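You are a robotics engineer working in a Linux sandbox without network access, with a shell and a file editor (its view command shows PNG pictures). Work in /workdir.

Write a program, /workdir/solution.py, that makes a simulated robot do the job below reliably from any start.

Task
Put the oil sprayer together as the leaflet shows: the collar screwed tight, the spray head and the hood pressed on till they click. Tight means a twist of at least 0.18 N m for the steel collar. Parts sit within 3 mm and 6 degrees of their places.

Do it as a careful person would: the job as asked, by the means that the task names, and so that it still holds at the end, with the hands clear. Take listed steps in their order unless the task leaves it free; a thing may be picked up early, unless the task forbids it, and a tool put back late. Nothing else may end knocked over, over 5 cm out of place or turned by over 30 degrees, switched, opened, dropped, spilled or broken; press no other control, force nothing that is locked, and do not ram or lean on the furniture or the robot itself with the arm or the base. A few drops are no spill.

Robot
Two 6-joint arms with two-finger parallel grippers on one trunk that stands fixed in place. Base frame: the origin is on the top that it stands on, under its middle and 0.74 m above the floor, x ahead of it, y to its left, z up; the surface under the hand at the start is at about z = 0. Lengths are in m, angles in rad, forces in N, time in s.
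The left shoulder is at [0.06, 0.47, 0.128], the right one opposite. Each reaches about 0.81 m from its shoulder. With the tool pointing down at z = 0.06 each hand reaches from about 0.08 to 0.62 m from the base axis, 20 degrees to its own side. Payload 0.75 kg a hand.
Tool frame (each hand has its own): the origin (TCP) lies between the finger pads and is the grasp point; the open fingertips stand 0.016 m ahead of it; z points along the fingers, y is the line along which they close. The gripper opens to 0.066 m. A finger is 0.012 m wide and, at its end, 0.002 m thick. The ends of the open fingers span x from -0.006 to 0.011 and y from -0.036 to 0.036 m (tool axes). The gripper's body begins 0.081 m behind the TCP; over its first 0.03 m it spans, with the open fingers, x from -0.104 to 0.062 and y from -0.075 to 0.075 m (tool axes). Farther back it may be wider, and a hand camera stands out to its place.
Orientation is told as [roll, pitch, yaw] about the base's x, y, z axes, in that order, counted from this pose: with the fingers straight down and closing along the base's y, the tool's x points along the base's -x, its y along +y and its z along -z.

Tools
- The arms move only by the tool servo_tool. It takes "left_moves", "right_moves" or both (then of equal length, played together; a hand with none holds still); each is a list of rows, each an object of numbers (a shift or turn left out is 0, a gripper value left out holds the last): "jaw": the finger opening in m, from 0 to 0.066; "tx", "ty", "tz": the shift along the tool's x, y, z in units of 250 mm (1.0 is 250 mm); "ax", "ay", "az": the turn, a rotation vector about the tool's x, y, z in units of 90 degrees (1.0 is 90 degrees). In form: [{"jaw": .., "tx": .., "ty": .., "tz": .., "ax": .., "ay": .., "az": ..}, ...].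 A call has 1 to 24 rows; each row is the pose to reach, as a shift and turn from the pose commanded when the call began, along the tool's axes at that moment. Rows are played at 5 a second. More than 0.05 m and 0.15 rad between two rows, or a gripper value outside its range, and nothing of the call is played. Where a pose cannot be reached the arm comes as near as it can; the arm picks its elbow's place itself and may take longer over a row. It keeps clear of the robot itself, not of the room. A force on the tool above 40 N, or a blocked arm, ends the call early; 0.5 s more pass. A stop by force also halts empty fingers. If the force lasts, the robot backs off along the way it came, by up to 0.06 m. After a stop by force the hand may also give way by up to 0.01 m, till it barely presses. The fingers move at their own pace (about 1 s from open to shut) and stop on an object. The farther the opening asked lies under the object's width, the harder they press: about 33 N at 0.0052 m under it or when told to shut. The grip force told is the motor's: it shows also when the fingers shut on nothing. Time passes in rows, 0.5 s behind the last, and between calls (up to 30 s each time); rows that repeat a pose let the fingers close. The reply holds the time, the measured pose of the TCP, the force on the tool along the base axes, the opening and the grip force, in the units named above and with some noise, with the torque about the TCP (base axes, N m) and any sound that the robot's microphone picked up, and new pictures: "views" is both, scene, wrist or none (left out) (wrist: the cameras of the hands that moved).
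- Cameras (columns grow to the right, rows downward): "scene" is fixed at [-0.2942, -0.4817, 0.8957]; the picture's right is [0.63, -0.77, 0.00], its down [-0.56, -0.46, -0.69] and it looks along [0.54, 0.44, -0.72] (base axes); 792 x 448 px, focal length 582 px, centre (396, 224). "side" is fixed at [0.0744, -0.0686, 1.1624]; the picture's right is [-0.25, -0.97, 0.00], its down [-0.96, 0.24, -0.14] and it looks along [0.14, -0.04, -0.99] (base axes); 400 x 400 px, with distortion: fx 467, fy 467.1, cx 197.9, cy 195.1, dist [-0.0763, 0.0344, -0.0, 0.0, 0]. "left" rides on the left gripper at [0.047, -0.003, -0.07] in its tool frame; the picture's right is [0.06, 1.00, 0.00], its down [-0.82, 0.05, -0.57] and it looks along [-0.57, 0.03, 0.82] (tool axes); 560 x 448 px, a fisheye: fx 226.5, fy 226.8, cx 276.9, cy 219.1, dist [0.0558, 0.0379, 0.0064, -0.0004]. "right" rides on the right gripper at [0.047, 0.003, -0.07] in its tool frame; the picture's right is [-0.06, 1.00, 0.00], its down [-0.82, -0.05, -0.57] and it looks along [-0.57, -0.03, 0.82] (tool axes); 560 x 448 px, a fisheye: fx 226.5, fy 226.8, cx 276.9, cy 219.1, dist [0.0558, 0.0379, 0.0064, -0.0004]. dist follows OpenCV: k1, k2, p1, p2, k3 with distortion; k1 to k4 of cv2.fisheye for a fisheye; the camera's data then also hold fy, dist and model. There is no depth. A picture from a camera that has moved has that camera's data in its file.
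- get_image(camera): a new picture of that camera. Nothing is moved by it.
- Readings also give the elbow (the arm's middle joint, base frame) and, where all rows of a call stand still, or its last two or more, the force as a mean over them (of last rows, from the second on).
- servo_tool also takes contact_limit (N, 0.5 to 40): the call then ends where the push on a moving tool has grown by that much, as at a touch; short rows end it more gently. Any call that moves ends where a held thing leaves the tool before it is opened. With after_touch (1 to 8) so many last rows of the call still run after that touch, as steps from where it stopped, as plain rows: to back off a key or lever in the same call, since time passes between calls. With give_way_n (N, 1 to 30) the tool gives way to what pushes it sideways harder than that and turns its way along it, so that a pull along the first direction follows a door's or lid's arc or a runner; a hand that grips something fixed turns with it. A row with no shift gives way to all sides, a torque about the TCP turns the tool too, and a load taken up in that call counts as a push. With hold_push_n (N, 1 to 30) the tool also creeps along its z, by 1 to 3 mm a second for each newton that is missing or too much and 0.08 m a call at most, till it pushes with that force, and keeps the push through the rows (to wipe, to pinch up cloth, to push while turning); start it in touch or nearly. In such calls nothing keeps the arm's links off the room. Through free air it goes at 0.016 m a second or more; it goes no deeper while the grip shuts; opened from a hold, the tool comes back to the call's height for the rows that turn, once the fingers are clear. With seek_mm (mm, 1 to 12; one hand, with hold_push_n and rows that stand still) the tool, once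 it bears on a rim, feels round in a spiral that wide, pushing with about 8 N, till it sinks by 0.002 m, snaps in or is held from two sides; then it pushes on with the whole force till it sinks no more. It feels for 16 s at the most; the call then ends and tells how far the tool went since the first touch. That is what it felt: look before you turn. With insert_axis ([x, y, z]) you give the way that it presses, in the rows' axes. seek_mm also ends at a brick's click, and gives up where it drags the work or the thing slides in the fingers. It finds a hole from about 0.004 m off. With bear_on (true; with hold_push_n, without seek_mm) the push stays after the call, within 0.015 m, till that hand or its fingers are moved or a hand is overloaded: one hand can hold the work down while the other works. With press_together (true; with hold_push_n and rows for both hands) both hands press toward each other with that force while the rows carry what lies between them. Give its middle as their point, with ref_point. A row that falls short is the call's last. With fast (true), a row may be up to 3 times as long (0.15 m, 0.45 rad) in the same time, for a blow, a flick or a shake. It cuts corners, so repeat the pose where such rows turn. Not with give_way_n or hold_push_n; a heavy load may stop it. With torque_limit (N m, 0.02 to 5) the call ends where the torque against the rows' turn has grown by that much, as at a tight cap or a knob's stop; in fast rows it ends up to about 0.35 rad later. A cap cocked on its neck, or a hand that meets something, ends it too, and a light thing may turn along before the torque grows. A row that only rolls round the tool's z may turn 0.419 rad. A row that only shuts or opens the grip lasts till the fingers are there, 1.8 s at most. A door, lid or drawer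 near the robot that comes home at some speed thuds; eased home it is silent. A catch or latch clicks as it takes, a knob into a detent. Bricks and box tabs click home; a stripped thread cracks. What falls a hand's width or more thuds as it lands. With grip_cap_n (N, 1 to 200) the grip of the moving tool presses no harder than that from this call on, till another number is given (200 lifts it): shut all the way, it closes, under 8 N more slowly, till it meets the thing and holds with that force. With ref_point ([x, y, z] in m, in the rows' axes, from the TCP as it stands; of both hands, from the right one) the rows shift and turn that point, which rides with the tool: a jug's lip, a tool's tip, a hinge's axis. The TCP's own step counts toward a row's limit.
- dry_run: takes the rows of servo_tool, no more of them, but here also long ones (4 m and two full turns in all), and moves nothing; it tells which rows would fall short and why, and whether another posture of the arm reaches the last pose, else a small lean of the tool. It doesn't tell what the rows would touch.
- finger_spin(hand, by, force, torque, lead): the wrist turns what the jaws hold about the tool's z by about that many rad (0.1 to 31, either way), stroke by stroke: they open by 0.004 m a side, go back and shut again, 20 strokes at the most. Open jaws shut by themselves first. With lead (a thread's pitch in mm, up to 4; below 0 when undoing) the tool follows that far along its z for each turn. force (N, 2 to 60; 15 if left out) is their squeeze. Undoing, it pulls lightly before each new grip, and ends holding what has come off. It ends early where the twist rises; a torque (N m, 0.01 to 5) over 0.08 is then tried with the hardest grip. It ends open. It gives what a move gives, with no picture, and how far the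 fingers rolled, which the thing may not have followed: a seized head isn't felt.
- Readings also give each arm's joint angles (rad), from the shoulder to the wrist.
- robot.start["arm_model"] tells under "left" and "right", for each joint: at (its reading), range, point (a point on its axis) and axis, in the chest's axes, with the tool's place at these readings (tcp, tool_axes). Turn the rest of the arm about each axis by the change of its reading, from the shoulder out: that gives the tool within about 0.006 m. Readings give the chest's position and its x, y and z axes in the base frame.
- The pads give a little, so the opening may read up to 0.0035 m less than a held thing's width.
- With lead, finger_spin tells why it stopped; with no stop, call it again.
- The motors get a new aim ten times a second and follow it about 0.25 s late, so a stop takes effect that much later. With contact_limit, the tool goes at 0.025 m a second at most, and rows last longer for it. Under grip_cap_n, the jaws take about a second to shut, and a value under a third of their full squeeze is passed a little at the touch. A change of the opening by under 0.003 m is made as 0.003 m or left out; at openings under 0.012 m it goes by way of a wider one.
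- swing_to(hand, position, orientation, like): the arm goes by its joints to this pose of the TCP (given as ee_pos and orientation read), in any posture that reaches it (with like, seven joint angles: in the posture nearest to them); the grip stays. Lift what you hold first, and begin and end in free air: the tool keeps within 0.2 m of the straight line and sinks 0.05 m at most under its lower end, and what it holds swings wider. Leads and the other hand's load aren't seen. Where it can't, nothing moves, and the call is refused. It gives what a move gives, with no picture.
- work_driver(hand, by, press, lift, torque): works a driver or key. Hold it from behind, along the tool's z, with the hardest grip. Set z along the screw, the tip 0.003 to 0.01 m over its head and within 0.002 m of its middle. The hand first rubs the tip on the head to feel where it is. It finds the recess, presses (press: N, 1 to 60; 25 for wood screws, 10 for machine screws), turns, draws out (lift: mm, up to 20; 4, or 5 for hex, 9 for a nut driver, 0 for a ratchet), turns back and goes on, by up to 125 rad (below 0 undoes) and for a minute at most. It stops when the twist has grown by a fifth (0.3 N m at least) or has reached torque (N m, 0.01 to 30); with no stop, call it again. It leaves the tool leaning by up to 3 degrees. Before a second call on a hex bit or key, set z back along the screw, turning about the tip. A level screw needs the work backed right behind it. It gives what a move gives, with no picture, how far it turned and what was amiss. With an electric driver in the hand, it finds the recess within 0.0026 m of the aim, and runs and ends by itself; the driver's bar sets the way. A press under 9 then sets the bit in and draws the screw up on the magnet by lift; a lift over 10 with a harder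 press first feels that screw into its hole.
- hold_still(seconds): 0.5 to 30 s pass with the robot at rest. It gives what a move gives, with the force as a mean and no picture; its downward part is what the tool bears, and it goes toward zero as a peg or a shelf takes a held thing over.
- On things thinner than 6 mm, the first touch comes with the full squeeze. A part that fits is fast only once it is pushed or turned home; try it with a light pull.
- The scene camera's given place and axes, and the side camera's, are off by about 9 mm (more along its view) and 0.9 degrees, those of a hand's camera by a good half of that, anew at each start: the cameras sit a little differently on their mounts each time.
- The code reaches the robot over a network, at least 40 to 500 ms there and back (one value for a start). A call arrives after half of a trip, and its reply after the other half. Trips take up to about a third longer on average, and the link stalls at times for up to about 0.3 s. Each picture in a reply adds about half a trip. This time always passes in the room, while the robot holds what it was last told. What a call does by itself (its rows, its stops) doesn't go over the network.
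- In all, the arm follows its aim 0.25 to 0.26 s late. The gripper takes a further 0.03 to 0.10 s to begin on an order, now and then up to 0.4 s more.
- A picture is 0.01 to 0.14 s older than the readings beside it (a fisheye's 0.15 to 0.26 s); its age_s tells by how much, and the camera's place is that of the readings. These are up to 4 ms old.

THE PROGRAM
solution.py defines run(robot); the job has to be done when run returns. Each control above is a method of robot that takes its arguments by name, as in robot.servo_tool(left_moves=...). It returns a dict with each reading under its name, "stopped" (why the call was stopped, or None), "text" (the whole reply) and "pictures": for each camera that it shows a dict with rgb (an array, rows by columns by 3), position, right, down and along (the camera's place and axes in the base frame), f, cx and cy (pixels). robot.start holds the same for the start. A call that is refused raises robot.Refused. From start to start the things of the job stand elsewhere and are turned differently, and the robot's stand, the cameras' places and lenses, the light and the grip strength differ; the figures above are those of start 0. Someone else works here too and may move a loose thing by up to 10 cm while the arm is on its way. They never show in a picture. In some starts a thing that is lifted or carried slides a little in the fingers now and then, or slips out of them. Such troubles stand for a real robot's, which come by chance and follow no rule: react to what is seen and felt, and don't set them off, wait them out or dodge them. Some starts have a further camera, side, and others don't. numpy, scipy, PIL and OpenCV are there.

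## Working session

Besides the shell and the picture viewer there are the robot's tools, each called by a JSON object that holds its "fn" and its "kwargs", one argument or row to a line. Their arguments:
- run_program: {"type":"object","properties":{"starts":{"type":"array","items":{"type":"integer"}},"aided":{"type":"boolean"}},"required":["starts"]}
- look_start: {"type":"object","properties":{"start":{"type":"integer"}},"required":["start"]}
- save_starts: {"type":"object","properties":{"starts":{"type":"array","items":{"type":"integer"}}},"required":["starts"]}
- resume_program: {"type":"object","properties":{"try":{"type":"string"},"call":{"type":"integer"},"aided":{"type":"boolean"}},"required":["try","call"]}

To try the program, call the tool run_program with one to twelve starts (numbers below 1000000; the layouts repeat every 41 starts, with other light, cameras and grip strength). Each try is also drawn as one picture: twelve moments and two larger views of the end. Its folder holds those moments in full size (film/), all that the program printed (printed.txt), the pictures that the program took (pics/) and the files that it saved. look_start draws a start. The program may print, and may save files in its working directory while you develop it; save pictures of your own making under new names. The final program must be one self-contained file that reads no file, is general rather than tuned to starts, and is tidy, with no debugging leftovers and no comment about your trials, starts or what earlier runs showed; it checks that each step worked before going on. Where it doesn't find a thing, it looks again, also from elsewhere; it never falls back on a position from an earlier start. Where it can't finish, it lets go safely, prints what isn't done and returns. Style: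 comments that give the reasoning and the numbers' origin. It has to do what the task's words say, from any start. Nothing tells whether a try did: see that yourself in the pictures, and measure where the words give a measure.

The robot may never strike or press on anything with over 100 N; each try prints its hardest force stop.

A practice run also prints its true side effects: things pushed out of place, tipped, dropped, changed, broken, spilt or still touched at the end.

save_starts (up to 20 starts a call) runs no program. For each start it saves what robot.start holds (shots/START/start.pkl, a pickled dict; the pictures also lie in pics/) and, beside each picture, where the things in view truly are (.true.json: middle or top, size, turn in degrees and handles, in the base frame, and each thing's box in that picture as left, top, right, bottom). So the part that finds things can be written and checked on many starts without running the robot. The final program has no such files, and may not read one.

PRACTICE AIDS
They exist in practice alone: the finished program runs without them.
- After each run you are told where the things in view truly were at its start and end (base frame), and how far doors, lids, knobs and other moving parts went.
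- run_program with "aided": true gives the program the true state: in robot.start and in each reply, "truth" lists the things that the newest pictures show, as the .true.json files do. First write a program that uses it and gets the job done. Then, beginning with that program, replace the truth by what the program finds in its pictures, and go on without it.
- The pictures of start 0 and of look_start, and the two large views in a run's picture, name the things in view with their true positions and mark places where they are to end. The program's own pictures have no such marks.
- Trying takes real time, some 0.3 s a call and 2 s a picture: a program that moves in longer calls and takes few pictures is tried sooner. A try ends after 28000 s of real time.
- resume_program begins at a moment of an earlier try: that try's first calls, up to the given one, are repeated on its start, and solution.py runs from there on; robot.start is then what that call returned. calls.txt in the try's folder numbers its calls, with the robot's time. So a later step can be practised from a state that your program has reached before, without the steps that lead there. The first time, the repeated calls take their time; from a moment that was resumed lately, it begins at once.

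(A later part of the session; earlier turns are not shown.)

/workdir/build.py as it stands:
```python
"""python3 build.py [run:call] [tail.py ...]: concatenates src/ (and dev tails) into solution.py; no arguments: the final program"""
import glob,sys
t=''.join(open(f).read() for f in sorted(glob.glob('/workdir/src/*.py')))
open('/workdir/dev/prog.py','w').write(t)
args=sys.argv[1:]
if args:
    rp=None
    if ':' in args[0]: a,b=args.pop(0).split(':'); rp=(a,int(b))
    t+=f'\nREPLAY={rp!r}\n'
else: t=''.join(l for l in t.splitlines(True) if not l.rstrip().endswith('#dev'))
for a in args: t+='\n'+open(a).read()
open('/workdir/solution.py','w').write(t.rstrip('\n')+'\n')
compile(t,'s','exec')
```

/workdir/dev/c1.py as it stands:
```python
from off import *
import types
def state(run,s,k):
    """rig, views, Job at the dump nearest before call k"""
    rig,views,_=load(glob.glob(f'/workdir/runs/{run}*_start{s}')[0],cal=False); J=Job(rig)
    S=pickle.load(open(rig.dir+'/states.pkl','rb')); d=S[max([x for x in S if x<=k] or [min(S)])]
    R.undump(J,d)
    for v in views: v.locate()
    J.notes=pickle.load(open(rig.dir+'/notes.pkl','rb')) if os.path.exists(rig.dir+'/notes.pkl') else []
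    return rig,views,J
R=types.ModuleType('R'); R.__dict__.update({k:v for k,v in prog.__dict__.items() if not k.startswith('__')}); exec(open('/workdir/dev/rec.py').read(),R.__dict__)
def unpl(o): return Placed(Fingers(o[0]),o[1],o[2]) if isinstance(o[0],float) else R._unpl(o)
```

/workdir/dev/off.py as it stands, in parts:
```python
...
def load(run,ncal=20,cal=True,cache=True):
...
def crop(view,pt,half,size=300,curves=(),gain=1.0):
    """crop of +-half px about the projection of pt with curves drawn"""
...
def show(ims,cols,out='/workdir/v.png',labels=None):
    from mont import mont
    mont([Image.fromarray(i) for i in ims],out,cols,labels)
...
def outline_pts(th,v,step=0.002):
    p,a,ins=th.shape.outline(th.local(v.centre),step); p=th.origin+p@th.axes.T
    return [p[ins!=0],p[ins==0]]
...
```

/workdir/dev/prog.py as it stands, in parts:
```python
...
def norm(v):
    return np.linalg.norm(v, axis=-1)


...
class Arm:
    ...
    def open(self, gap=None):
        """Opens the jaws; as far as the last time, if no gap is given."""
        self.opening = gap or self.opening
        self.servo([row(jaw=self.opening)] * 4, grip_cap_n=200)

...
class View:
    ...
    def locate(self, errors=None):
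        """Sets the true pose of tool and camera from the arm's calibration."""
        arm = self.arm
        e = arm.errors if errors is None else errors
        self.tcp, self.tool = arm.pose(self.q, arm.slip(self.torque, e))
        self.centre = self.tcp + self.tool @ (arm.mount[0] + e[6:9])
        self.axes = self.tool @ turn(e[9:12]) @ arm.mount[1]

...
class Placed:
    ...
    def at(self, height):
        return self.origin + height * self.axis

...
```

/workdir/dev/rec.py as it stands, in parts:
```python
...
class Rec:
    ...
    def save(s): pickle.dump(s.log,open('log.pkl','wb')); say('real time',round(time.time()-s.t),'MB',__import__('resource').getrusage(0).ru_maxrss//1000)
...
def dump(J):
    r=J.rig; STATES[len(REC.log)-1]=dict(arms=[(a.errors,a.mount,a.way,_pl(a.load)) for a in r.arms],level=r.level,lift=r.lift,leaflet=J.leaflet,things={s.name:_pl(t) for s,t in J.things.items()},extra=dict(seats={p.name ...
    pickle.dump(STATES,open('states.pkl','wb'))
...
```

{"fn": "run_program", "kwargs": {
  "starts": [190,193,194,195,196,197,198]
}}

```text
start 190: the program ran to its end; ended at 751 s after 288 calls; force stops 0; side effects: none; picture: runs/043_start190/film.png
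truly, at the start (base frame, m): glass sprayer bottle middle [0.316, -0.149, 0.068], turned -148.0 degrees; steel filter tube middle [0.443, 0.021, 0.059], turned 158.0 degrees; white spray pump middle [0.35, -0.072, 0.023], turned -57.0 degrees; steel collar middle [0.449, -0.152, 0.027], turned -172.0 degrees; green spray head middle [0.293, 0.027, 0.022], turned -164.0 degrees; pale green hood middle [0.414, -0.057, 0.032], turned -162.0 degrees; drying block middle [0.35, 0.095, 0.032], turned -90.0 degrees; small maple board middle [0.351, -0.07, 0.006], turned -90.0 degrees; oil sprayer leaflet middle [0.62, -0.019, 0.133], turned -92.0 degrees
truly, at the end (base frame, m): glass sprayer bottle middle [0.253, -0.049, 0.068], turned -151.0 degrees; steel filter tube middle [0.252, -0.049, 0.079], turned 114.0 degrees; white spray pump middle [0.252, -0.049, 0.098], turned 161.0 degrees; steel collar middle [0.253, -0.049, 0.125], turned 95.0 degrees; green spray head middle [0.252, -0.049, 0.157], turned -112.0 degrees; pale green hood middle [0.253, -0.049, 0.152], turned 135.0 degrees; drying block middle [0.35, 0.095, 0.032], turned -90.0 degrees; herb rub tin middle [0.088, 0.715, 0.012], turned -79.0 degrees; small maple board middle [0.351, -0.07, 0.006], turned -90.0 degrees
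The oil sprayer is put together.

start 193: the program ran to its end; ended at 774 s after 296 calls; force stops 0; side effects: none; picture: runs/043_start193/film.png
truly, at the start (base frame, m): glass sprayer bottle middle [0.215, -0.161, 0.068], turned 122.0 degrees; steel filter tube middle [0.363, 0.003, 0.059], turned -90.0 degrees; white spray pump middle [0.298, -0.056, 0.023], turned -12.0 degrees; steel collar middle [0.357, -0.14, 0.027], turned -17.0 degrees; green spray head middle [0.159, -0.299, 0.022], turned -79.0 degrees; pale green hood middle [0.294, -0.197, 0.032], turned 94.0 degrees; oil sprayer leaflet middle [0.528, -0.073, 0.133], turned -90.0 degrees; small maple board middle [0.256, -0.069, 0.006], turned -90.0 degrees
truly, at the end (base frame, m): glass sprayer bottle middle [0.186, -0.031, 0.068], turned 90.0 degrees; steel filter tube middle [0.186, -0.031, 0.079], turned -116.0 degrees; white spray pump middle [0.187, -0.03, 0.098], turned -98.0 degrees; steel collar middle [0.186, -0.031, 0.125], turned -116.0 degrees; pale green hood middle [0.186, -0.031, 0.152], turned 77.0 degrees; drying block middle [0.255, 0.096, 0.032], turned -90.0 degrees; small maple board middle [0.256, -0.069, 0.006], turned -90.0 degrees; herb rub tin middle [-0.012, 0.665, 0.012], turned -79.0 degrees
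The oil sprayer is put together.

start 194: the program ran to its end; ended at 912 s after 366 calls; force stops 0; side effects: none; picture: runs/043_start194/film.png
truly, at the start (base frame, m): glass sprayer bottle middle [0.313, -0.228, 0.068], turned 73.0 degrees; steel filter tube middle [0.403, -0.038, 0.059], turned 39.0 degrees; white spray pump middle [0.339, 0.046, 0.023], turned 88.0 degrees; steel collar middle [0.445, 0.094, 0.027], turned -173.0 degrees; green spray head middle [0.227, 0.095, 0.022], turned 102.0 degrees; pale green hood middle [0.361, -0.151, 0.032], turned -109.0 degrees; drying block middle [0.335, 0.135, 0.032], turned -87.0 degrees; small maple board middle [0.343, -0.03, 0.006], turned -87.0 degrees; oil sprayer leaflet middle [0.619, 0.043, 0.133], turned -93.0 degrees
truly, at the end (base frame, m): glass sprayer bottle middle [0.244, -0.01, 0.068], turned 82.0 degrees; steel filter tube middle [0.244, -0.011, 0.079], turned 22.0 degrees; white spray pump middle [0.244, -0.011, 0.098], turned 51.0 degrees; steel collar middle [0.244, -0.01, 0.125], turned -135.0 degrees; green spray head middle [0.244, -0.011, 0.157], turned 0.0 degrees; pale green hood middle [0.244, -0.01, 0.152], turned -124.0 degrees; drying block middle [0.335, 0.136, 0.032], turned -87.0 degrees
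Trouble: the left arm was stopped in row 9 (left hand): the held thing left the tool.
The oil sprayer is put together.

start 195: the program ran to its end; ended at 883 s after 328 calls; force stops 0; side effects: none; picture: runs/043_start195/film.png
truly, at the start (base frame, m): glass sprayer bottle middle [0.216, -0.083, 0.068], turned -89.0 degrees; steel filter tube middle [0.364, 0.057, 0.059], turned 178.0 degrees; white spray pump middle [0.324, -0.016, 0.023], turned 180.0 degrees; steel collar middle [0.293, -0.105, 0.027], turned -172.0 degrees; green spray head middle [0.199, -0.289, 0.022], turned 112.0 degrees; pale green hood middle [0.288, -0.177, 0.032], turned -164.0 degrees; oil sprayer leaflet middle [0.528, -0.18, 0.133], turned -92.0 degrees; small maple board middle [0.256, -0.082, 0.006], turned -89.0 degrees
truly, at the end (base frame, m): glass sprayer bottle middle [0.168, -0.03, 0.068], turned -141.0 degrees; steel filter tube middle [0.168, -0.03, 0.079], turned 177.0 degrees; white spray pump middle [0.168, -0.03, 0.098], turned -58.0 degrees; steel collar middle [0.168, -0.03, 0.125], turned 112.0 degrees; green spray head middle [0.168, -0.03, 0.157], turned 52.0 degrees; pale green hood middle [0.168, -0.03, 0.152], turned -102.0 degrees; drying block middle [0.253, 0.083, 0.032], turned -89.0 degrees; oil sprayer leaflet middle [0.528, -0.18, 0.133], turned -92.0 degrees; small maple board middle [0.256, -0.082, 0.006], turned -89.0 degrees
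Trouble: the hood is not seen at its place.
The oil sprayer is put together.

start 196: the program ran to its end; ended at 693 s after 304 calls; force stops 0; side effects: none; picture: runs/043_start196/film.png
truly, at the start (base frame, m): glass sprayer bottle middle [0.261, 0.101, 0.068], turned 94.0 degrees; steel filter tube middle [0.349, 0.235, 0.059], turned 157.0 degrees; white spray pump middle [0.388, 0.113, 0.024], turned -162.0 degrees; steel collar middle [0.399, -0.03, 0.027], turned -166.0 degrees; green spray head middle [0.203, -0.126, 0.022], turned -21.0 degrees; pale green hood middle [0.366, -0.148, 0.032], turned -165.0 degrees; drying block middle [0.288, 0.22, 0.032], turned -89.0 degrees; small maple board middle [0.292, 0.055, 0.006], turned -89.0 degrees; oil sprayer leaflet middle [0.581, 0.048, 0.133], turned -90.0 degrees
truly, at the end (base frame, m): glass sprayer bottle middle [0.204, 0.017, 0.068], turned 147.0 degrees; steel filter tube middle [0.204, 0.016, 0.079], turned 110.0 degrees; white spray pump middle [0.204, 0.017, 0.098], turned -73.0 degrees; steel collar middle [0.204, 0.017, 0.125], turned -96.0 degrees; green spray head middle [0.204, 0.017, 0.157], turned -7.0 degrees; pale green hood middle [0.204, 0.017, 0.152], turned -91.0 degrees; drying block middle [0.288, 0.22, 0.032], turned -89.0 degrees; small maple board middle [0.292, 0.055, 0.006], turned -89.0 degrees
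The oil sprayer is put together.

start 197: the program ran to its end; ended at 1203 s after 493 calls; force stops 0; side effects: none; picture: runs/043_start197/film.png
truly, at the start (base frame, m): glass sprayer bottle middle [0.168, 0.05, 0.068], turned -90.0 degrees; steel filter tube middle [0.234, 0.115, 0.059], turned 154.0 degrees; white spray pump middle [0.245, -0.009, 0.023], turned -35.0 degrees; steel collar middle [0.32, 0.058, 0.027], turned -167.0 degrees; green spray head middle [0.09, 0.061, 0.022], turned -103.0 degrees; pale green hood middle [0.295, -0.133, 0.032], turned 42.0 degrees; oil sprayer leaflet middle [0.472, 0.041, 0.133], turned -93.0 degrees; drying block middle [0.208, 0.215, 0.032], turned -90.0 degrees; small maple board middle [0.208, 0.05, 0.006], turned -90.0 degrees
truly, at the end (base frame, m): glass sprayer bottle middle [0.301, -0.016, 0.068], turned -46.0 degrees; steel filter tube middle [0.301, -0.016, 0.079], turned 144.0 degrees; white spray pump middle [0.301, -0.015, 0.098], turned 143.0 degrees; steel collar middle [0.301, -0.016, 0.125], turned 169.0 degrees; green spray head middle [0.301, -0.015, 0.157], turned -49.0 degrees; pale green hood middle [0.301, -0.016, 0.152], turned 57.0 degrees; drying block middle [0.208, 0.215, 0.032], turned -90.0 degrees; small maple board middle [0.208, 0.05, 0.006], turned -90.0 degrees
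Trouble: the spray head is not seen between the fingers.
Trouble: the spray head is not between the fingers.
The oil sprayer is put together.

start 198: the program ran to its end; ended at 779 s after 290 calls; force stops 0; side effects: none; picture: runs/043_start198/film.png
truly, at the start (base frame, m): glass sprayer bottle middle [0.296, -0.344, 0.068], turned 19.0 degrees; steel filter tube middle [0.358, -0.044, 0.059], turned 81.0 degrees; white spray pump middle [0.368, 0.007, 0.023], turned -164.0 degrees; steel collar middle [0.316, -0.19, 0.027], turned -99.0 degrees; green spray head middle [0.169, 0.086, 0.022], turned 27.0 degrees; pale green hood middle [0.234, -0.275, 0.032], turned -100.0 degrees; small maple board middle [0.258, -0.1, 0.006], turned -90.0 degrees; oil sprayer leaflet middle [0.515, -0.101, 0.133], turned -91.0 degrees
truly, at the end (base frame, m): glass sprayer bottle middle [0.167, -0.024, 0.068], turned 19.0 degrees; steel filter tube middle [0.167, -0.024, 0.079], turned 49.0 degrees; white spray pump middle [0.167, -0.025, 0.098], turned -49.0 degrees; steel collar middle [0.167, -0.024, 0.125], turned -122.0 degrees; green spray head middle [0.167, -0.025, 0.157], turned -108.0 degrees; pale green hood middle [0.167, -0.024, 0.152], turned -114.0 degrees; small maple board middle [0.258, -0.1, 0.006], turned -90.0 degrees; drying block middle [0.258, 0.065, 0.032], turned -90.0 degrees; oil sprayer leaflet middle [0.515, -0.101, 0.133], turned -91.0 degrees
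The oil sprayer is put together.
```

```bash
cd /workdir; python3 build.py; grep -H -E "CLOSE|TROUBLE|mouth|thud" runs/043_*/out.txt | cut -c6-150; python3 dev/sum.py 043
```

```text
043_start190/out.txt:[98] mouth filter tube [1.65]
043_start190/out.txt:[134] mouth pump []
043_start190/out.txt:[139] mouth pump [-0.2]
043_start193/out.txt:[108] mouth filter tube [1.5]
043_start193/out.txt:[145] mouth pump []
043_start193/out.txt:[150] mouth pump [-0.35]
043_start194/out.txt:[102] mouth filter tube [1.25]
043_start194/out.txt:[140] mouth pump [-0.19]
043_start194/out.txt:[154]    #154 servo_tool stopped=stopped in row 9 (left hand): the held thing left the tool; the commanded pose is now the m
043_start194/out.txt:[154] TROUBLE the left arm was stopped in row 9 (left hand): the held thing left the tool
043_start194/out.txt:[330] CLOSE travel right {'bottle': '9mm@2/36'}
043_start195/out.txt:[99] mouth filter tube [1.73]
043_start195/out.txt:[136] mouth pump [-0.25]
043_start195/out.txt:[254] TROUBLE the hood is not seen at its place
043_start196/out.txt:[97] mouth filter tube [1.26]
043_start196/out.txt:[147] mouth pump [-0.04]
043_start197/out.txt:[105] mouth filter tube [1.95]
043_start197/out.txt:[148] mouth pump []
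043_start197/out.txt:[152] mouth pump [-0.33]
043_start197/out.txt:[273] TROUBLE the spray head is not seen between the fingers
043_start197/out.txt:[354] TROUBLE the spray head is not between the fingers
043_start198/out.txt:[97] mouth filter tube [1.2]
043_start198/out.txt:[132] mouth pump []
043_start198/out.txt:[137] mouth pump [0.06]
start190 min sight [0.06, 0.11, 0.13] over ['0.14'] 
   filter: w0.25/2.7 L-2(16N) off0.5 L-1 L-1 L+1 L-0(16N) L+1 L-1 
   pump: w0.23/5.1 off0.8 L+1 L-1 L+0 L-1 L+0 
   collar: w0.24/2.2 neck0.12[0.8,-0.3,0.,] L-2 off0.3 L-0 L+1 L-1 L+1 stop@12.66 t0.12 t0.32 t0.34 t0.39 t0.5 
   spray: w0.18/0.4 L+1 off0.3 sf L+0 P12T@135.4 
   hood: sf w0.25/2.3 off0.5 sf L-0 L+1 L-0 P12T@119.7
start193 min sight [0.1, 0.1, 0.12] over ['0.18'] 
   filter: w0.29/0.8 L-3(21N) sf off0.4 sf L-0(19N) L+1(20N) L+0 L+1 L-1 L-0 
   pump: w0.30/1.0 L-2 off0.6 L-0(18N) L-1 L+1 L-1 L+1 L+0 L+1 
   collar: w0.18/2.5 neck0.08[0.3,-0.9,0.,] L-0(15N) off0.2 sf L+0 L+0 L-2 L+2 stop@13.71 t0.09 t0.25 t0.37 t0.31 t0.42 t0.46 
   spray: w0.28/0.3 L-2 off0.4 L+1 P12T@135.1 
   hood: w0.27/0.6 L+0 off0.6 L-0 L+2 sf L-2 P12T@120.
start194 min sight [0.05, 0.11, 0.11] over ['0.11'] 
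   filter: sf w0.19/1.6 L-2 off1.2 L-1(15N) L+0 L+2 L+1 L-1 L+0 
   pump: w0.24/1.7 L-1 off1.1 L-2 L+0 L+0 L+1 L+1 L-1 L+3 
   collar: 
   ![154] TROUBLE the left arm was stopped in row 9 (left hand): the held thing left the tool 
   collar: w0.22/2.3 neck0.16[-0.,0.5,0.,] L+2 off0.8 L+0 L-2 L-0 L+0 stop@12.65 t0.19 t0.34 t0.33 t0.39 t0.4 t0.44 t0.49 
   spray: w0.29/0.6 L-3 off0.5 L+0 P12T@135.3 
   hood: w0.33/0.5 L-5(21N) off0.9 sf L-1 L+1 L+1 P12T@119.3
start195 min sight [0.08, 0.11, 0.11] over ['0.17'] 
   filter: w0.23/1.1 L-1(18N) off1.3 sf L+0(16N) L+1 L-0 L+0 L+0 L+1 
   pump: w0.16/1.0 L-3 off0.6 L+2 L+0 L+1 L-1 L-1 L+1 L+1 
   collar: w0.18/2.7 neck0.11[-0.3,0.2,0.,] L-1(17N) sf off0.5 L-1 L+1 L-1 L-0 L+1 stop@12.68 t0.14 t0.19 t0.25 t0.29 t0.35 t0.35 t0.39 t0.33 t0.28 t0.41 t0.41 t0.44 t0.47 
   spray: w0.20/1.2 L-1 off0.7 L+1 P12T@135.6 
   hood: 
   ![254] TROUBLE the hood is not seen at its place 
   hood: w0.30/1.7 L-1 off0.5 L+1 L-1 L+0 P12T@120.2
start196 min sight [0.05, 0.07, 0.11] over ['0.09'] 
   filter: w0.27/0.6 L-4 off0.8 L+2(16N) L-2 L+1 L-1 L+0 L+0 
   pump: w0.12/20.6 L-2 off2.6 w0.21/5.2 L-2 off0.3 L+0 L+3 L-1 L-2 L+1 L+2 L+1 
   collar: w0.19/0.7 neck0.16[-0.6,-0.4,0.,] L-3 off1.2 L+0 L+1 L-3 stop@12.80 t0.08 t0.29 t0.29 t0.3 t0.32 t0.36 t0.4 t0.42 t0.45 t0.44 t0.44 t0.45 t0.49 
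   spray: w0.24/2.5 off0.4 L-0(15N) P12T@133.9 
   hood: w0.37/0.8 L-1 off0.9 sf L-2 L+2 sf L+3(22N) L+2(22N) P12T@119.9
start197 min sight [0.06, 0.1, 0.11] over ['0.19'] 
   filter: w0.27/0.5 L-4(24N) sf off0.7 L+1 L-2 L+2 L+2 L-1 L-1 L+0 
   pump: sf w0.23/1.1 L-0 off1.1 sf L-1 L+0 L+0 L-0 L+0 L+0 L-0 
   collar: w0.21/3.6 neck0.14[0.2,-0.3,0.,] L-1 off0.9 L+2 L-1 L+0 L+2 stop@12.68 t0.19 t0.19 t0.2 t0.23 t0.18 t0.13 t0.18 t0.09 t0.08 t0.02 t0.24 t0.3 t0.36 t0.36 t0.42 t0.5 
   spray: w0.18/2.4 L-2 off0.9 sf L+3(16N) L+3 P12F@142.8 P19F@122.5 P26F@134.2 w0.02/0.4 
   ![273] TROUBLE the spray head is not seen between the fingers 
   spray: 
   ![354] TROUBLE the spray head is not between the fingers 
   spray: w0.32/0.1 L-2 off0.5 L+1 P12T@134.8 
   hood: w0.25/0.5 off0.6 L-1 L-1 L+1 P12T@120.1
start198 min sight [0.1, 0.11, 0.13] over ['0.09'] 
   filter: w0.17/0.7 L-2(18N) off0.2 L-1 L+0 L+2 L-2 L-1 L+0 
   pump: w0.20/0.4 L-1 off0.5 L+1 L-0 L+1 L+0 L-1 L+0 L-0 
   collar: w0.16/2.8 neck0.12[0.5,-0.,0.,] L-1 off0.6 L+1 L-0 L-2 L+1 stop@12.69 t0.1 t0.25 t0.31 t0.38 t0.53 
   spray: w0.17/0.6 sf off1.3 L+1 P12T@136.2 
   hood: w0.25/1.0 L+0 off0.3 L-1 L+1 sf L-1 P12T@119.5
```

```bash
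cd /workdir; sed -n '/mount spray/,/mount hood/p' runs/043_start197/out.txt | cut -c1-200; cd dev; python3 - <<'E'
import pickle,numpy as np
from PIL import Image
log=pickle.load(open('../runs/043_start197/log.pkl','rb'))
ims=[]
for k in range(240,275):
    n,kw,r=log[k]
    print(k,r['time_s'],[x[0] for x in kw if 'moves' in x],r['left_ee_pos'],r['left_finger_gap'],r['right_ee_pos'],r['right_orientation'],r['right_force'],r['right_finger_gap'],r.get('heard'),list(r.get('pictures',{})))
    for c,p in r.get('pictures',{}).items(): ims.append((k,Image.fromarray(p['rgb'][::-1,::-1])))
ims=ims[-6:]; print([k for k,_ in ims])
W=Image.new('RGB',(1590,896))
for i,(k,a) in enumerate(ims): W.paste(a.crop((15,0,545,448)),((i%3)*530,(i//3)*448))
W.save('../v.png')
E
```

```text
[235] mount spray head cost 2.7 left 0.0125 [ 0.5    0.    -0.866]
[241] down spray head q 0.29 [0.7 0.4 1.8] tilt 0.0
[243] down spray head q 0.32 [0.1 0.1 1.7] tilt 0.0
[245] gripped left p [94.2 58.4 34.6] gap 20.0
[247] lookouts 0.4 1.8 cost 6.0 5.2
[250] sight bottle q 0.15 [1.3 0.9 0.6] tilt 0.0
[254] sight bottle q 0.15 [-3.  -0.6  1. ] tilt 0.0
[254] fingers [ 1.9 -0.7 -1.9]
[254] watch2 spray head q 0.18 [-0.   4.2  1.2] tilt 2.4
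[255] lower 0.149 [  0.4  -0.9 147.2] [ 3.4 -4.5  1.5]
[256] poised [ -0.5   0.5 147.2]
[257] sight bottle q 0.16 [-3.4 -0.1  0.8] tilt 0.1
[257] fingers [-0.1 -0.  -0.4]
[257] watch1 spray head q 0.13 [-0.2 -0.1 -0.2] tilt 0.1
[257] off 0.9
[262] settle failed [ 0.9264 -1.2596  0.7918 -3.936  -0.5885 -3.9052]
[262] poised [ -0.3  -0.1 148. ]
[263] lower 0.143 [  0.1  -2.1 145.8] [  7.1 -12.1   7. ]
[264] lower 0.143 [ -1.2   0.  145.7] [-1.   1.6 -0.3]
[265] press 12 False [  0.1  -1.3 142.8] [ 1.7 -3.6  6. ]
[266] press 19 False [ -0.3   3.1 122.5] [-0.6  0.1 -2.3]
[267] press 26 False [ -0.    1.8 134.2] [-1.6  2.6 -2.5]
[269] sight bottle q 0.16 [-4.1  0.2  1.1] tilt 0.2
[273] sight bottle q 0.13 [0.5 1.8 0.5] tilt 0.1
[273] fingers [ 1. -3. -3.]
[273] watch2 spray head q 0.02 [-0.1  1.4 -0.1] tilt 0.4
[273] TROUBLE the spray head is not seen between the fingers
[327] search hood merit 0.492 ('standing', array([ 0.2926, -0.136 ,  0.0324]), 0.48, dict_values([]))
[327] search spray head merit 0.305 ('lying', array([0.2007, 0.0063, 0.0219]), 0.24, dict_values([]))
[327] search bottle merit 0.099 ('standing', array([ 0.2991, -0.021 ,  0.0848]), 0.17, dict_values([0.0, 0.02, 0.027, 0.0985]))
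[327] bottle [(np.float64(9.3), None), (np.float64(12.8), array([0.2822, 0.0013])), (np.float64(13.0), array([ 0.2482, -0.0282])), (np.float64(13.3), array([ 0.1522, -0.0287])), (np.float64(13.0), arr
[327] move spray head cost 5.8 right 0.0125 [-0.766   0.     -0.6428] to [ 0.1957 -0.0843  0.0328]
[331] down spray head q 0.25 [-1.  -1.4 -0.1] tilt 3.8
[333] down spray head q 0.21 [-0.1 -0.1  0.3] tilt 1.2
[335] gripped right p [190.3  -2.7  27.2] gap 18.1
[345] set spray head q 0.13 [0.1 2.3 0.8] tilt 0.0
[345] mount spray head cost 1.8 right 0.0125 [ 0.1736  0.     -0.9848]
[349] down spray head q 0.12 [-0.4 -1.3  0.1] tilt 0.0
[351] down spray head q 0.11 [0.2 0.5 0.2] tilt 0.0
[354] gripped right p [195.8 -79.9  33.8] gap 24.4
[354] TROUBLE the spray head is not between the fingers
[398] search hood merit 0.583 ('standing', array([ 0.2918, -0.1364,  0.0322]), 0.53, dict_values([]))
[398] search spray head merit 0.276 ('lying', array([ 0.2002, -0.0788,  0.0217]), 0.24, dict_values([]))
[398] search bottle merit 0.130 ('standing', array([ 0.2987, -0.0209,  0.0847]), 0.22, dict_values([0.0, 0.02, 0.027, 0.0985]))
[398] bottle [(np.float64(9.2), None), (np.float64(12.7), array([0.2613, 0.0022])), (np.float64(12.9), array([0.2018, 0.0218])), (np.float64(12.8), array([0.3013, 0.0022])), (np.float64(13.2), array([
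[398] move spray head cost 4.7 right 0.0125 [-0.9848  0.     -0.1736] to [ 0.1951 -0.0849  0.0314]
[401] down spray head q 0.23 [-1.5  0.4 -0.4] tilt 2.8
[403] down spray head q 0.23 [-0.2  0.1 -0.3] tilt 1.0
[405] gripped right p [194.7 -72.8  30.3] gap 20.0
[413] set spray head q 0.24 [ 0.4 -1.4 -0.5] tilt 1.0
[413] move spray head cost 5.5 right 0.0125 [-0.766   0.     -0.6428] to [ 0.1957 -0.0843  0.0328]
[416] down spray head q 0.27 [ 0.7  1.1 -0.5] tilt 2.7
[418] down spray head q 0.24 [-0.   0.2 -0.2] tilt 0.6
[423] gripped right p [194.2 -88.4  26.8] gap 20.0
[431] set spray head q 0.19 [-1.9  1.5  0.8] tilt 0.0
[431] mount spray head cost 1.8 right 0.0125 [ 0.1736  0.     -0.9848]
[435] down spray head q 0.26 [-0.8 -2.8  0.5] tilt 0.0
[437] down spray head q 0.27 [0.1 0.4 0.4] tilt 0.0
[440] gripped right p [194.7 -84.3  34.8] gap 20.0
[442] lookouts 4.0 5.4 cost 6.6 6.3
[445] sight bottle q 0.21 [-0.4 -0.8  2.1] tilt 0.2
[449] sight bottle q 0.12 [0.2 1.7 2.1] tilt 0.1
[449] fingers [ 0.5 -0.   0. ]
[449] watch2 spray head q 0.32 [ 1.4 -0.4 -0.4] tilt 0.1
[450] lower 0.149 [  0.5  -0.3 146.8] [4.2 7.7 2.8]
[451] poised [ -0.5  -0.  148.1]
[452] sight bottle q 0.13 [1.  1.1 2. ] tilt 0.0
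[452] fingers [-0.  -0.   0.1]
[452] watch1 spray head q 0.21 [ 0.  0. -0.] tilt 0.0
[452] off 0.5
[452] poised [ -0.5   0.1 148.7]
[453] lower 0.143 [  0.9   0.5 143.9] [2.4 3.4 1.7]
[454]    #454 servo_tool stopped=None  {'heard': 'snap'}
[454] press 12 True [ -0.2  -0.  134.8] [ 5.4 10.2  1.8]
[457] sight bottle q 0.11 [0.9 1.5 2.1] tilt 0.0
[458] sight bottle q 0.14 [0.8 1.7 2.5] tilt 0.0
[458] mount hood cost 1.2 right 0.02 [-0.1736  0.     -0.9848]
240 562.5 ['l'] [0.0998, 0.0563, 0.0624] 0.0377 [0.2387, -0.4045, 0.2659] [0.004, 0.0, 0.351] [-1.0, -0.7, -0.8] 0.0659 None []
241 563.4 ['l'] [0.0998, 0.0559, 0.0623] 0.0377 [0.2387, -0.4045, 0.2659] [0.004, 0.0, 0.351] [0.5, -1.0, -0.2] 0.0659 None ['left']
242 565.1 ['l'] [0.0963, 0.0605, 0.0366] 0.0377 [0.2386, -0.4045, 0.2659] [0.004, 0.0, 0.351] [-1.0, -1.0, -0.3] 0.0659 None []
243 565.9 ['l'] [0.0963, 0.0605, 0.0366] 0.0377 [0.2386, -0.4045, 0.2659] [0.004, 0.0, 0.351] [-0.1, -0.5, -0.8] 0.0659 None ['left']
244 567.4 ['l'] [0.0962, 0.06, 0.0227] 0.0377 [0.2386, -0.4045, 0.2659] [0.004, 0.0, 0.351] [-0.9, 0.0, -0.4] 0.0659 None []
245 569.2 ['l'] [0.0967, 0.0597, 0.0229] 0.02 [0.2386, -0.4045, 0.2659] [0.004, 0.0, 0.351] [0.3, -0.7, 0.5] 0.0659 None []
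246 571.3 ['l'] [0.0964, 0.0599, 0.0728] 0.02 [0.2386, -0.4045, 0.2659] [0.002, 0.0, 0.353] [-1.1, 0.3, -0.8] 0.0659 None []
247 576.6 ['l'] [0.3029, -0.0169, 0.1816] 0.02 [0.2386, -0.4045, 0.2659] [0.002, 0.0, 0.353] [-0.3, -0.3, -0.3] 0.0659 None []
248 582.3 ['r'] [0.3028, -0.0171, 0.1821] 0.02 [0.2631, -0.0985, 0.1545] [-0.11, -0.778, 0.368] [-1.4, -0.3, -3.1] 0.0659 None []
249 583.9 ['r'] [0.3028, -0.0171, 0.1822] 0.02 [0.2274, -0.0621, 0.1494] [0.023, -0.838, 0.374] [0.4, 2.9, -0.7] 0.0659 None []
250 584.7 ['r'] [0.3028, -0.0171, 0.1822] 0.02 [0.2273, -0.0621, 0.1494] [0.024, -0.838, 0.372] [0.3, -2.3, -4.6] 0.0659 None ['right']
251 590.6 ['r'] [0.3027, -0.0172, 0.1824] 0.02 [0.2027, -0.1649, 0.0746] [0.471, -0.009, 1.133] [0.6, 3.0, -0.4] 0.0659 None []
252 596.0 ['r'] [0.3026, -0.0172, 0.1824] 0.02 [0.3392, -0.0888, 0.2137] [-0.217, -1.54, 1.911] [-2.7, -3.0, -2.6] 0.0659 None []
253 597.2 ['r'] [0.3026, -0.0172, 0.1824] 0.02 [0.3404, -0.0853, 0.2176] [-0.588, -1.533, 2.285] [0.0, -0.3, -2.4] 0.0659 None []
254 598.0 ['r'] [0.3026, -0.0172, 0.1825] 0.02 [0.3404, -0.0853, 0.2177] [-0.595, -1.533, 2.292] [0.4, -0.6, -2.3] 0.0659 None ['right']
255 599.9 ['l'] [0.2996, -0.0214, 0.1729] 0.02 [0.3403, -0.0852, 0.2179] [-0.611, -1.532, 2.309] [0.4, -0.2, -1.9] 0.0659 None []
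256 601.1 ['l'] [0.2985, -0.0199, 0.173] 0.02 [0.3403, -0.0851, 0.2181] [-0.621, -1.533, 2.318] [0.6, 0.0, -1.2] 0.0659 None []
257 601.9 ['r'] [0.2985, -0.0199, 0.1731] 0.02 [0.3403, -0.0851, 0.2181] [-0.627, -1.532, 2.325] [0.8, 0.2, -1.3] 0.0659 None ['right']
258 603.3 ['l'] [0.2987, -0.02, 0.174] 0.02 [0.34, -0.0851, 0.2185] [-0.637, -1.532, 2.333] [0.5, -0.1, -1.0] 0.0659 None []
259 604.6 ['l'] [0.3002, -0.0212, 0.1758] 0.02 [0.3399, -0.085, 0.2186] [-0.644, -1.532, 2.342] [0.7, 0.6, -0.8] 0.0659 None []
260 605.8 ['l'] [0.2998, -0.0211, 0.1758] 0.02 [0.3399, -0.085, 0.2187] [-0.651, -1.532, 2.35] [-0.3, 0.0, -1.2] 0.0659 None []
261 607.0 ['l'] [0.2985, -0.0192, 0.1745] 0.02 [0.3399, -0.085, 0.2188] [-0.658, -1.532, 2.356] [1.1, 0.2, -1.0] 0.0659 None []
262 608.3 ['l'] [0.299, -0.0205, 0.1753] 0.02 [0.3399, -0.085, 0.2189] [-0.665, -1.533, 2.361] [0.5, -0.1, -1.1] 0.0659 None []
263 609.9 ['l'] [0.2992, -0.0222, 0.173] 0.02 [0.3398, -0.0849, 0.219] [-0.672, -1.532, 2.37] [0.7, 0.0, -1.4] 0.0659 None []
264 611.1 ['l'] [0.2982, -0.0202, 0.1729] 0.02 [0.3401, -0.0848, 0.2191] [-0.677, -1.533, 2.373] [1.6, 0.1, -1.1] 0.0659 None []
265 616.0 ['l'] [0.2991, -0.0213, 0.17] 0.02 [0.34, -0.0848, 0.2194] [-0.693, -1.532, 2.391] [0.7, 0.3, -0.2] 0.0659 None []
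266 620.8 ['l'] [0.2991, -0.0176, 0.1498] 0.0196 [0.34, -0.0847, 0.2196] [-0.706, -1.532, 2.405] [0.9, -0.2, -1.6] 0.0659 None []
267 625.6 ['l'] [0.2991, -0.0185, 0.1615] 0.0196 [0.3398, -0.0848, 0.2197] [-0.717, -1.532, 2.416] [1.6, 0.8, -0.4] 0.0659 None []
268 627.5 ['l'] [0.2999, -0.0207, 0.182] 0.0196 [0.3398, -0.0848, 0.2197] [-0.721, -1.532, 2.419] [0.3, 0.6, -0.7] 0.0659 None []
269 628.3 ['r'] [0.2999, -0.0208, 0.1823] 0.0196 [0.3398, -0.0848, 0.2197] [-0.722, -1.533, 2.421] [0.0, 0.4, -0.9] 0.0659 None ['right']
270 634.2 ['r'] [0.3002, -0.0212, 0.1834] 0.0196 [0.2439, -0.2908, 0.2403] [0.454, -0.209, 0.958] [5.2, 2.8, 0.4] 0.0659 None []
271 639.6 ['r'] [0.3002, -0.0212, 0.1844] 0.0196 [0.3185, -0.2656, 0.2042] [-0.302, -0.438, 0.255] [-0.8, -2.1, -5.2] 0.0659 None []
272 643.1 ['r'] [0.3003, -0.0213, 0.1849] 0.0196 [0.2283, -0.0613, 0.1486] [0.014, -0.845, 0.373] [-0.8, -0.6, -0.8] 0.0659 None []
273 643.9 ['r'] [0.3003, -0.0214, 0.1849] 0.0196 [0.2283, -0.0613, 0.1486] [0.014, -0.845, 0.373] [-1.0, 1.5, -0.5] 0.0659 None ['right']
274 645.5 ['l'] [0.2987, -0.0181, 0.1837] 0.0196 [0.2282, -0.0612, 0.1487] [0.014, -0.845, 0.373] [-0.9, 1.7, -0.2] 0.0659 None []
[243, 250, 254, 257, 269, 273]
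```

View /workdir/v.png

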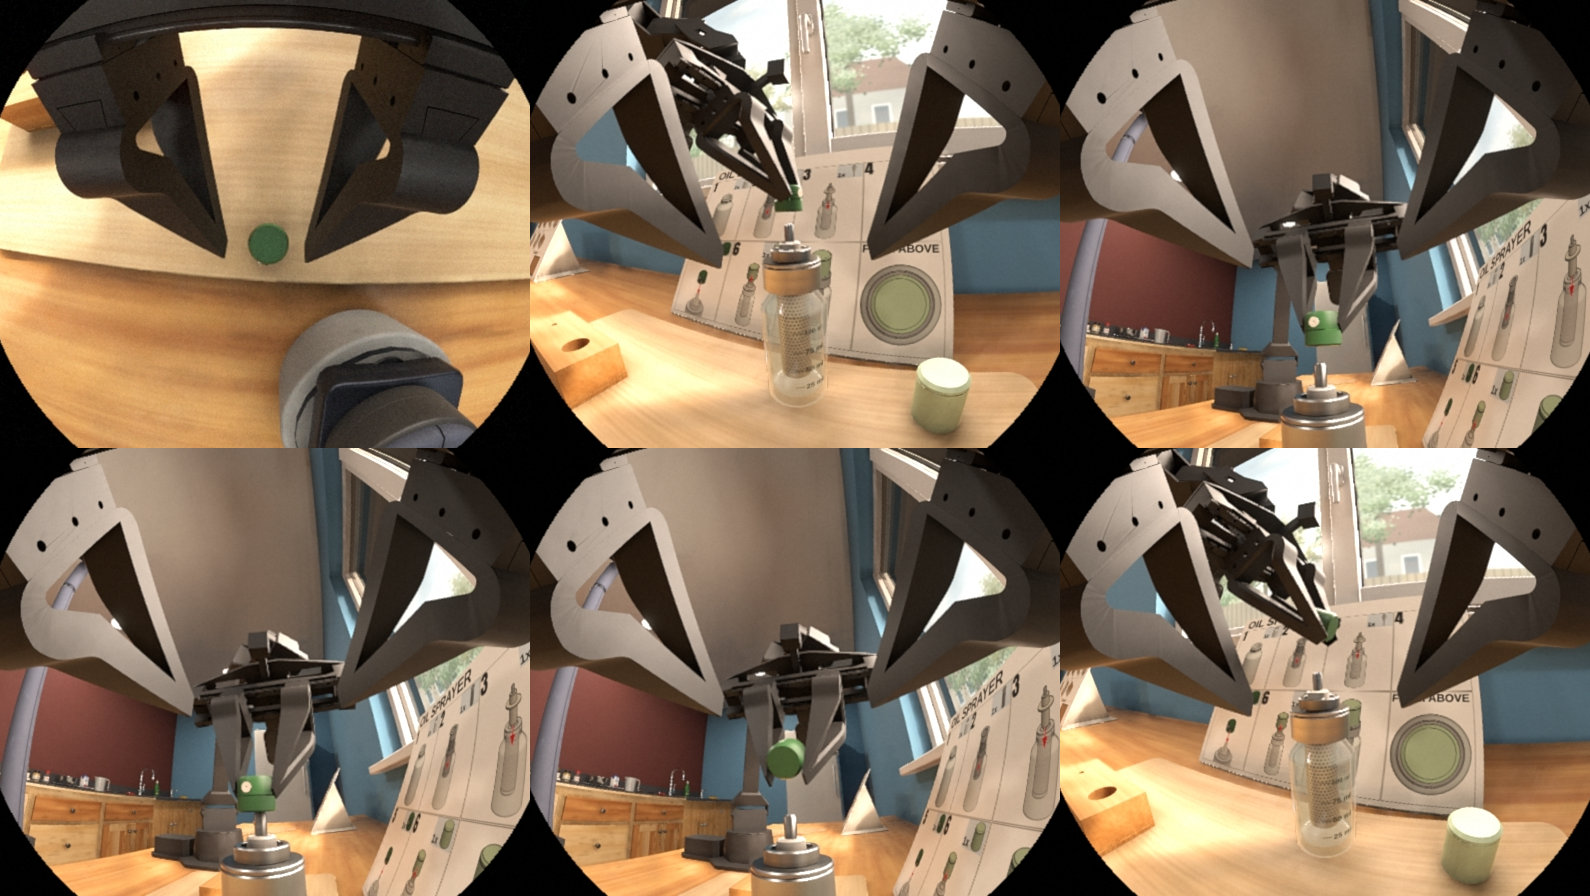

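```bash
cd /workdir/dev; cat > k4.py <<'E'
"""k4.py RUN:START:call,... draws held part, fingers and bottle fits of a watch"""
from c1 import *
ims=[];lab=[]
for a in sys.argv[1:]:
    run,s,ks=a.split(':'); rig,views,J=state(run,s,int(ks.split(',')[0]))
    for k in map(int,ks.split(',')):
        for kk,tag,name,seen,was,others,n in J.notes:
            if kk==k and tag.startswith('watch'):
                th=unpl(seen); b=unpl(others[1]); f=unpl(others[0])
                for v in [v for v in views if v.k<=k][-max(n,1):]:
                    v.locate(); v.free
                    sg=[x for x in J.notes if x[0]==v.k and x[1]=='sight'][0]; s0,s1=unpl(sg[4]),unpl(sg[3]); v.centre=v.centre+s0.at(s0.shape.length)-s1.at(s0.shape.length)
                    for cur in ([],[np.concatenate(outline_pts(x,v,0.002)) for x in (th,b,f)]):
                        ims.append(crop(v,th.origin,227*float(os.environ.get("W",0.05))/norm(v.centre-th.origin),520,cur,1.3)[::-1,::-1].copy()); lab.append(f'{s} {k} {tag} {name[:6]} {th.quality:.2f}')
ims=ims[::2]+ims[1::2]; lab=lab[::2]+lab[1::2]
show(ims,len(ims)//2,labels=lab)
E
python3 k4.py 043:197:254,257
```

```text
(no output)
```

View /workdir/v.png

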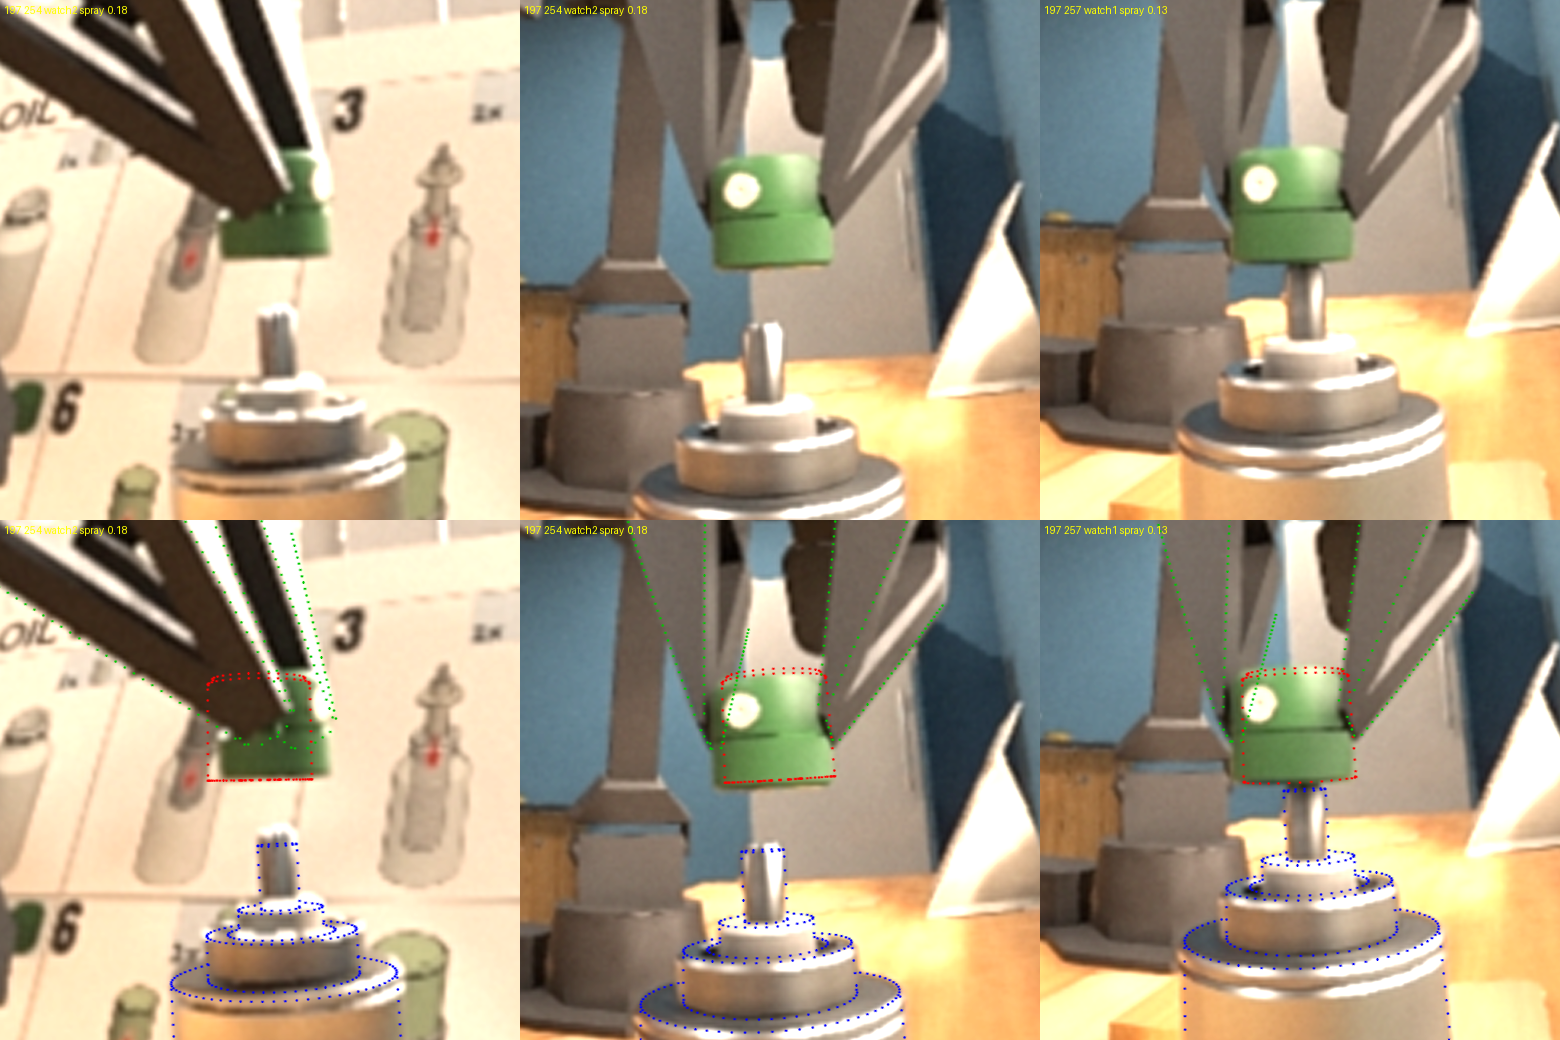

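```bash
cd /workdir; grep -h "press" runs/0[34]*/out.txt | awk '{print $3,$4}' | sort | uniq -c; cd dev; cat h5.py; cat > k5.py <<'E'
"""collects all head watch2 cases into a pickle"""
from c1 import *
cases=[]
for d in sorted(glob.glob('/workdir/runs/03[1-7]_start*')+glob.glob('/workdir/runs/04[1-3]_start*')):
    if not os.path.exists(d+'/notes.pkl'): continue
    run,s=os.path.basename(d).split('_start'); notes=pickle.load(open(d+'/notes.pkl','rb'))
    ns=[n for n in notes if n[1]=='watch2' and n[2]=='spray head'][:1]
    for k,tag,name,seen,was,others,n in ns:
        rig,views,J=state(run,s,k); vs=[v for v in views if v.k<=k][-2:]
        for v in vs:
            v.locate(); v.free
            sg=[x for x in notes if x[0]==v.k and x[1]=='sight'][0]; s0,s1=unpl(sg[4]),unpl(sg[3]); v.centre=v.centre+s0.at(s0.shape.length)-s1.at(s0.shape.length)
            v.arm=None
        cases.append((f'{run}_{s}',[{a:b for a,b in v.__dict__.items() if a not in('slopes',)} for v in vs],seen,was,others))
pickle.dump(cases,open('/workdir/dev/heads.pkl','wb')); print(len(cases))
E
time python3 k5.py
```

```text
     44 12 False
    143 12 True
     43 19 False
      1 19 True
     43 26 False
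from c1 import *
import gc
prog.say=lambda *a:None
ds=sorted(glob.glob('/workdir/runs/02[2-9]_start*')+glob.glob('/workdir/runs/03*_start*')+glob.glob('/workdir/runs/010_start*'),key=lambda d:int(d.split('start')[1])%41)
for d in ds[int(sys.argv[1])::2]:
    run,s=os.path.basename(d).split('_start')
    if not os.path.exists(d+'/log.pkl'): continue
    try: rig,views,pts=load(d)
    except Exception as e: print(run,s,'load',e); continue
    views=views[:20]; J=Job(rig); J.find_furniture(views,pts); C={}; T=truth(int(s)%41); orig=J.refit
    def refit(g,v,doubt=0.003):
        t=orig(g,v,doubt); C.setdefault(t.shape.part,[]).append((WAYS[t.shape.part].get(way_of(g),1)*t.quality*g.quality,t)); return t
    J.refit=refit; o=[]
    try: J.find_things(views,False)
    except Trouble as e: o.append(str(e))
    for n,p in NAMES.items():
        c=sorted(C[p],key=lambda c:-c[0]); b=c[0]; r=[x for x in c if norm(x[1].middle-b[1].middle)>0.02 or x[1].axis@b[1].axis<0.7]
        err=norm(b[1].middle[:2]-np.array(T[n]['centre'][:2])); tw=LYING if 45<T[n]['tilt']<135 else STANDING if T[n]['tilt']<=45 else INVERTED
        o.append('%s %.2f/%.2f%s%s'%(n[:2],b[0],r[0][0] if r else 0,'!' if r and r[0][0]>0.65*b[0] else ' ','WRONG' if err>0.02 or tw!=way_of(b[1]) else ''))
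    print('%2d'%(int(s)%41),run,s,*o,flush=True); del rig,views,J,C,orig; gc.collect()
69
real	0m22.323s
user	0m14.575s
sys	0m3.227s
```

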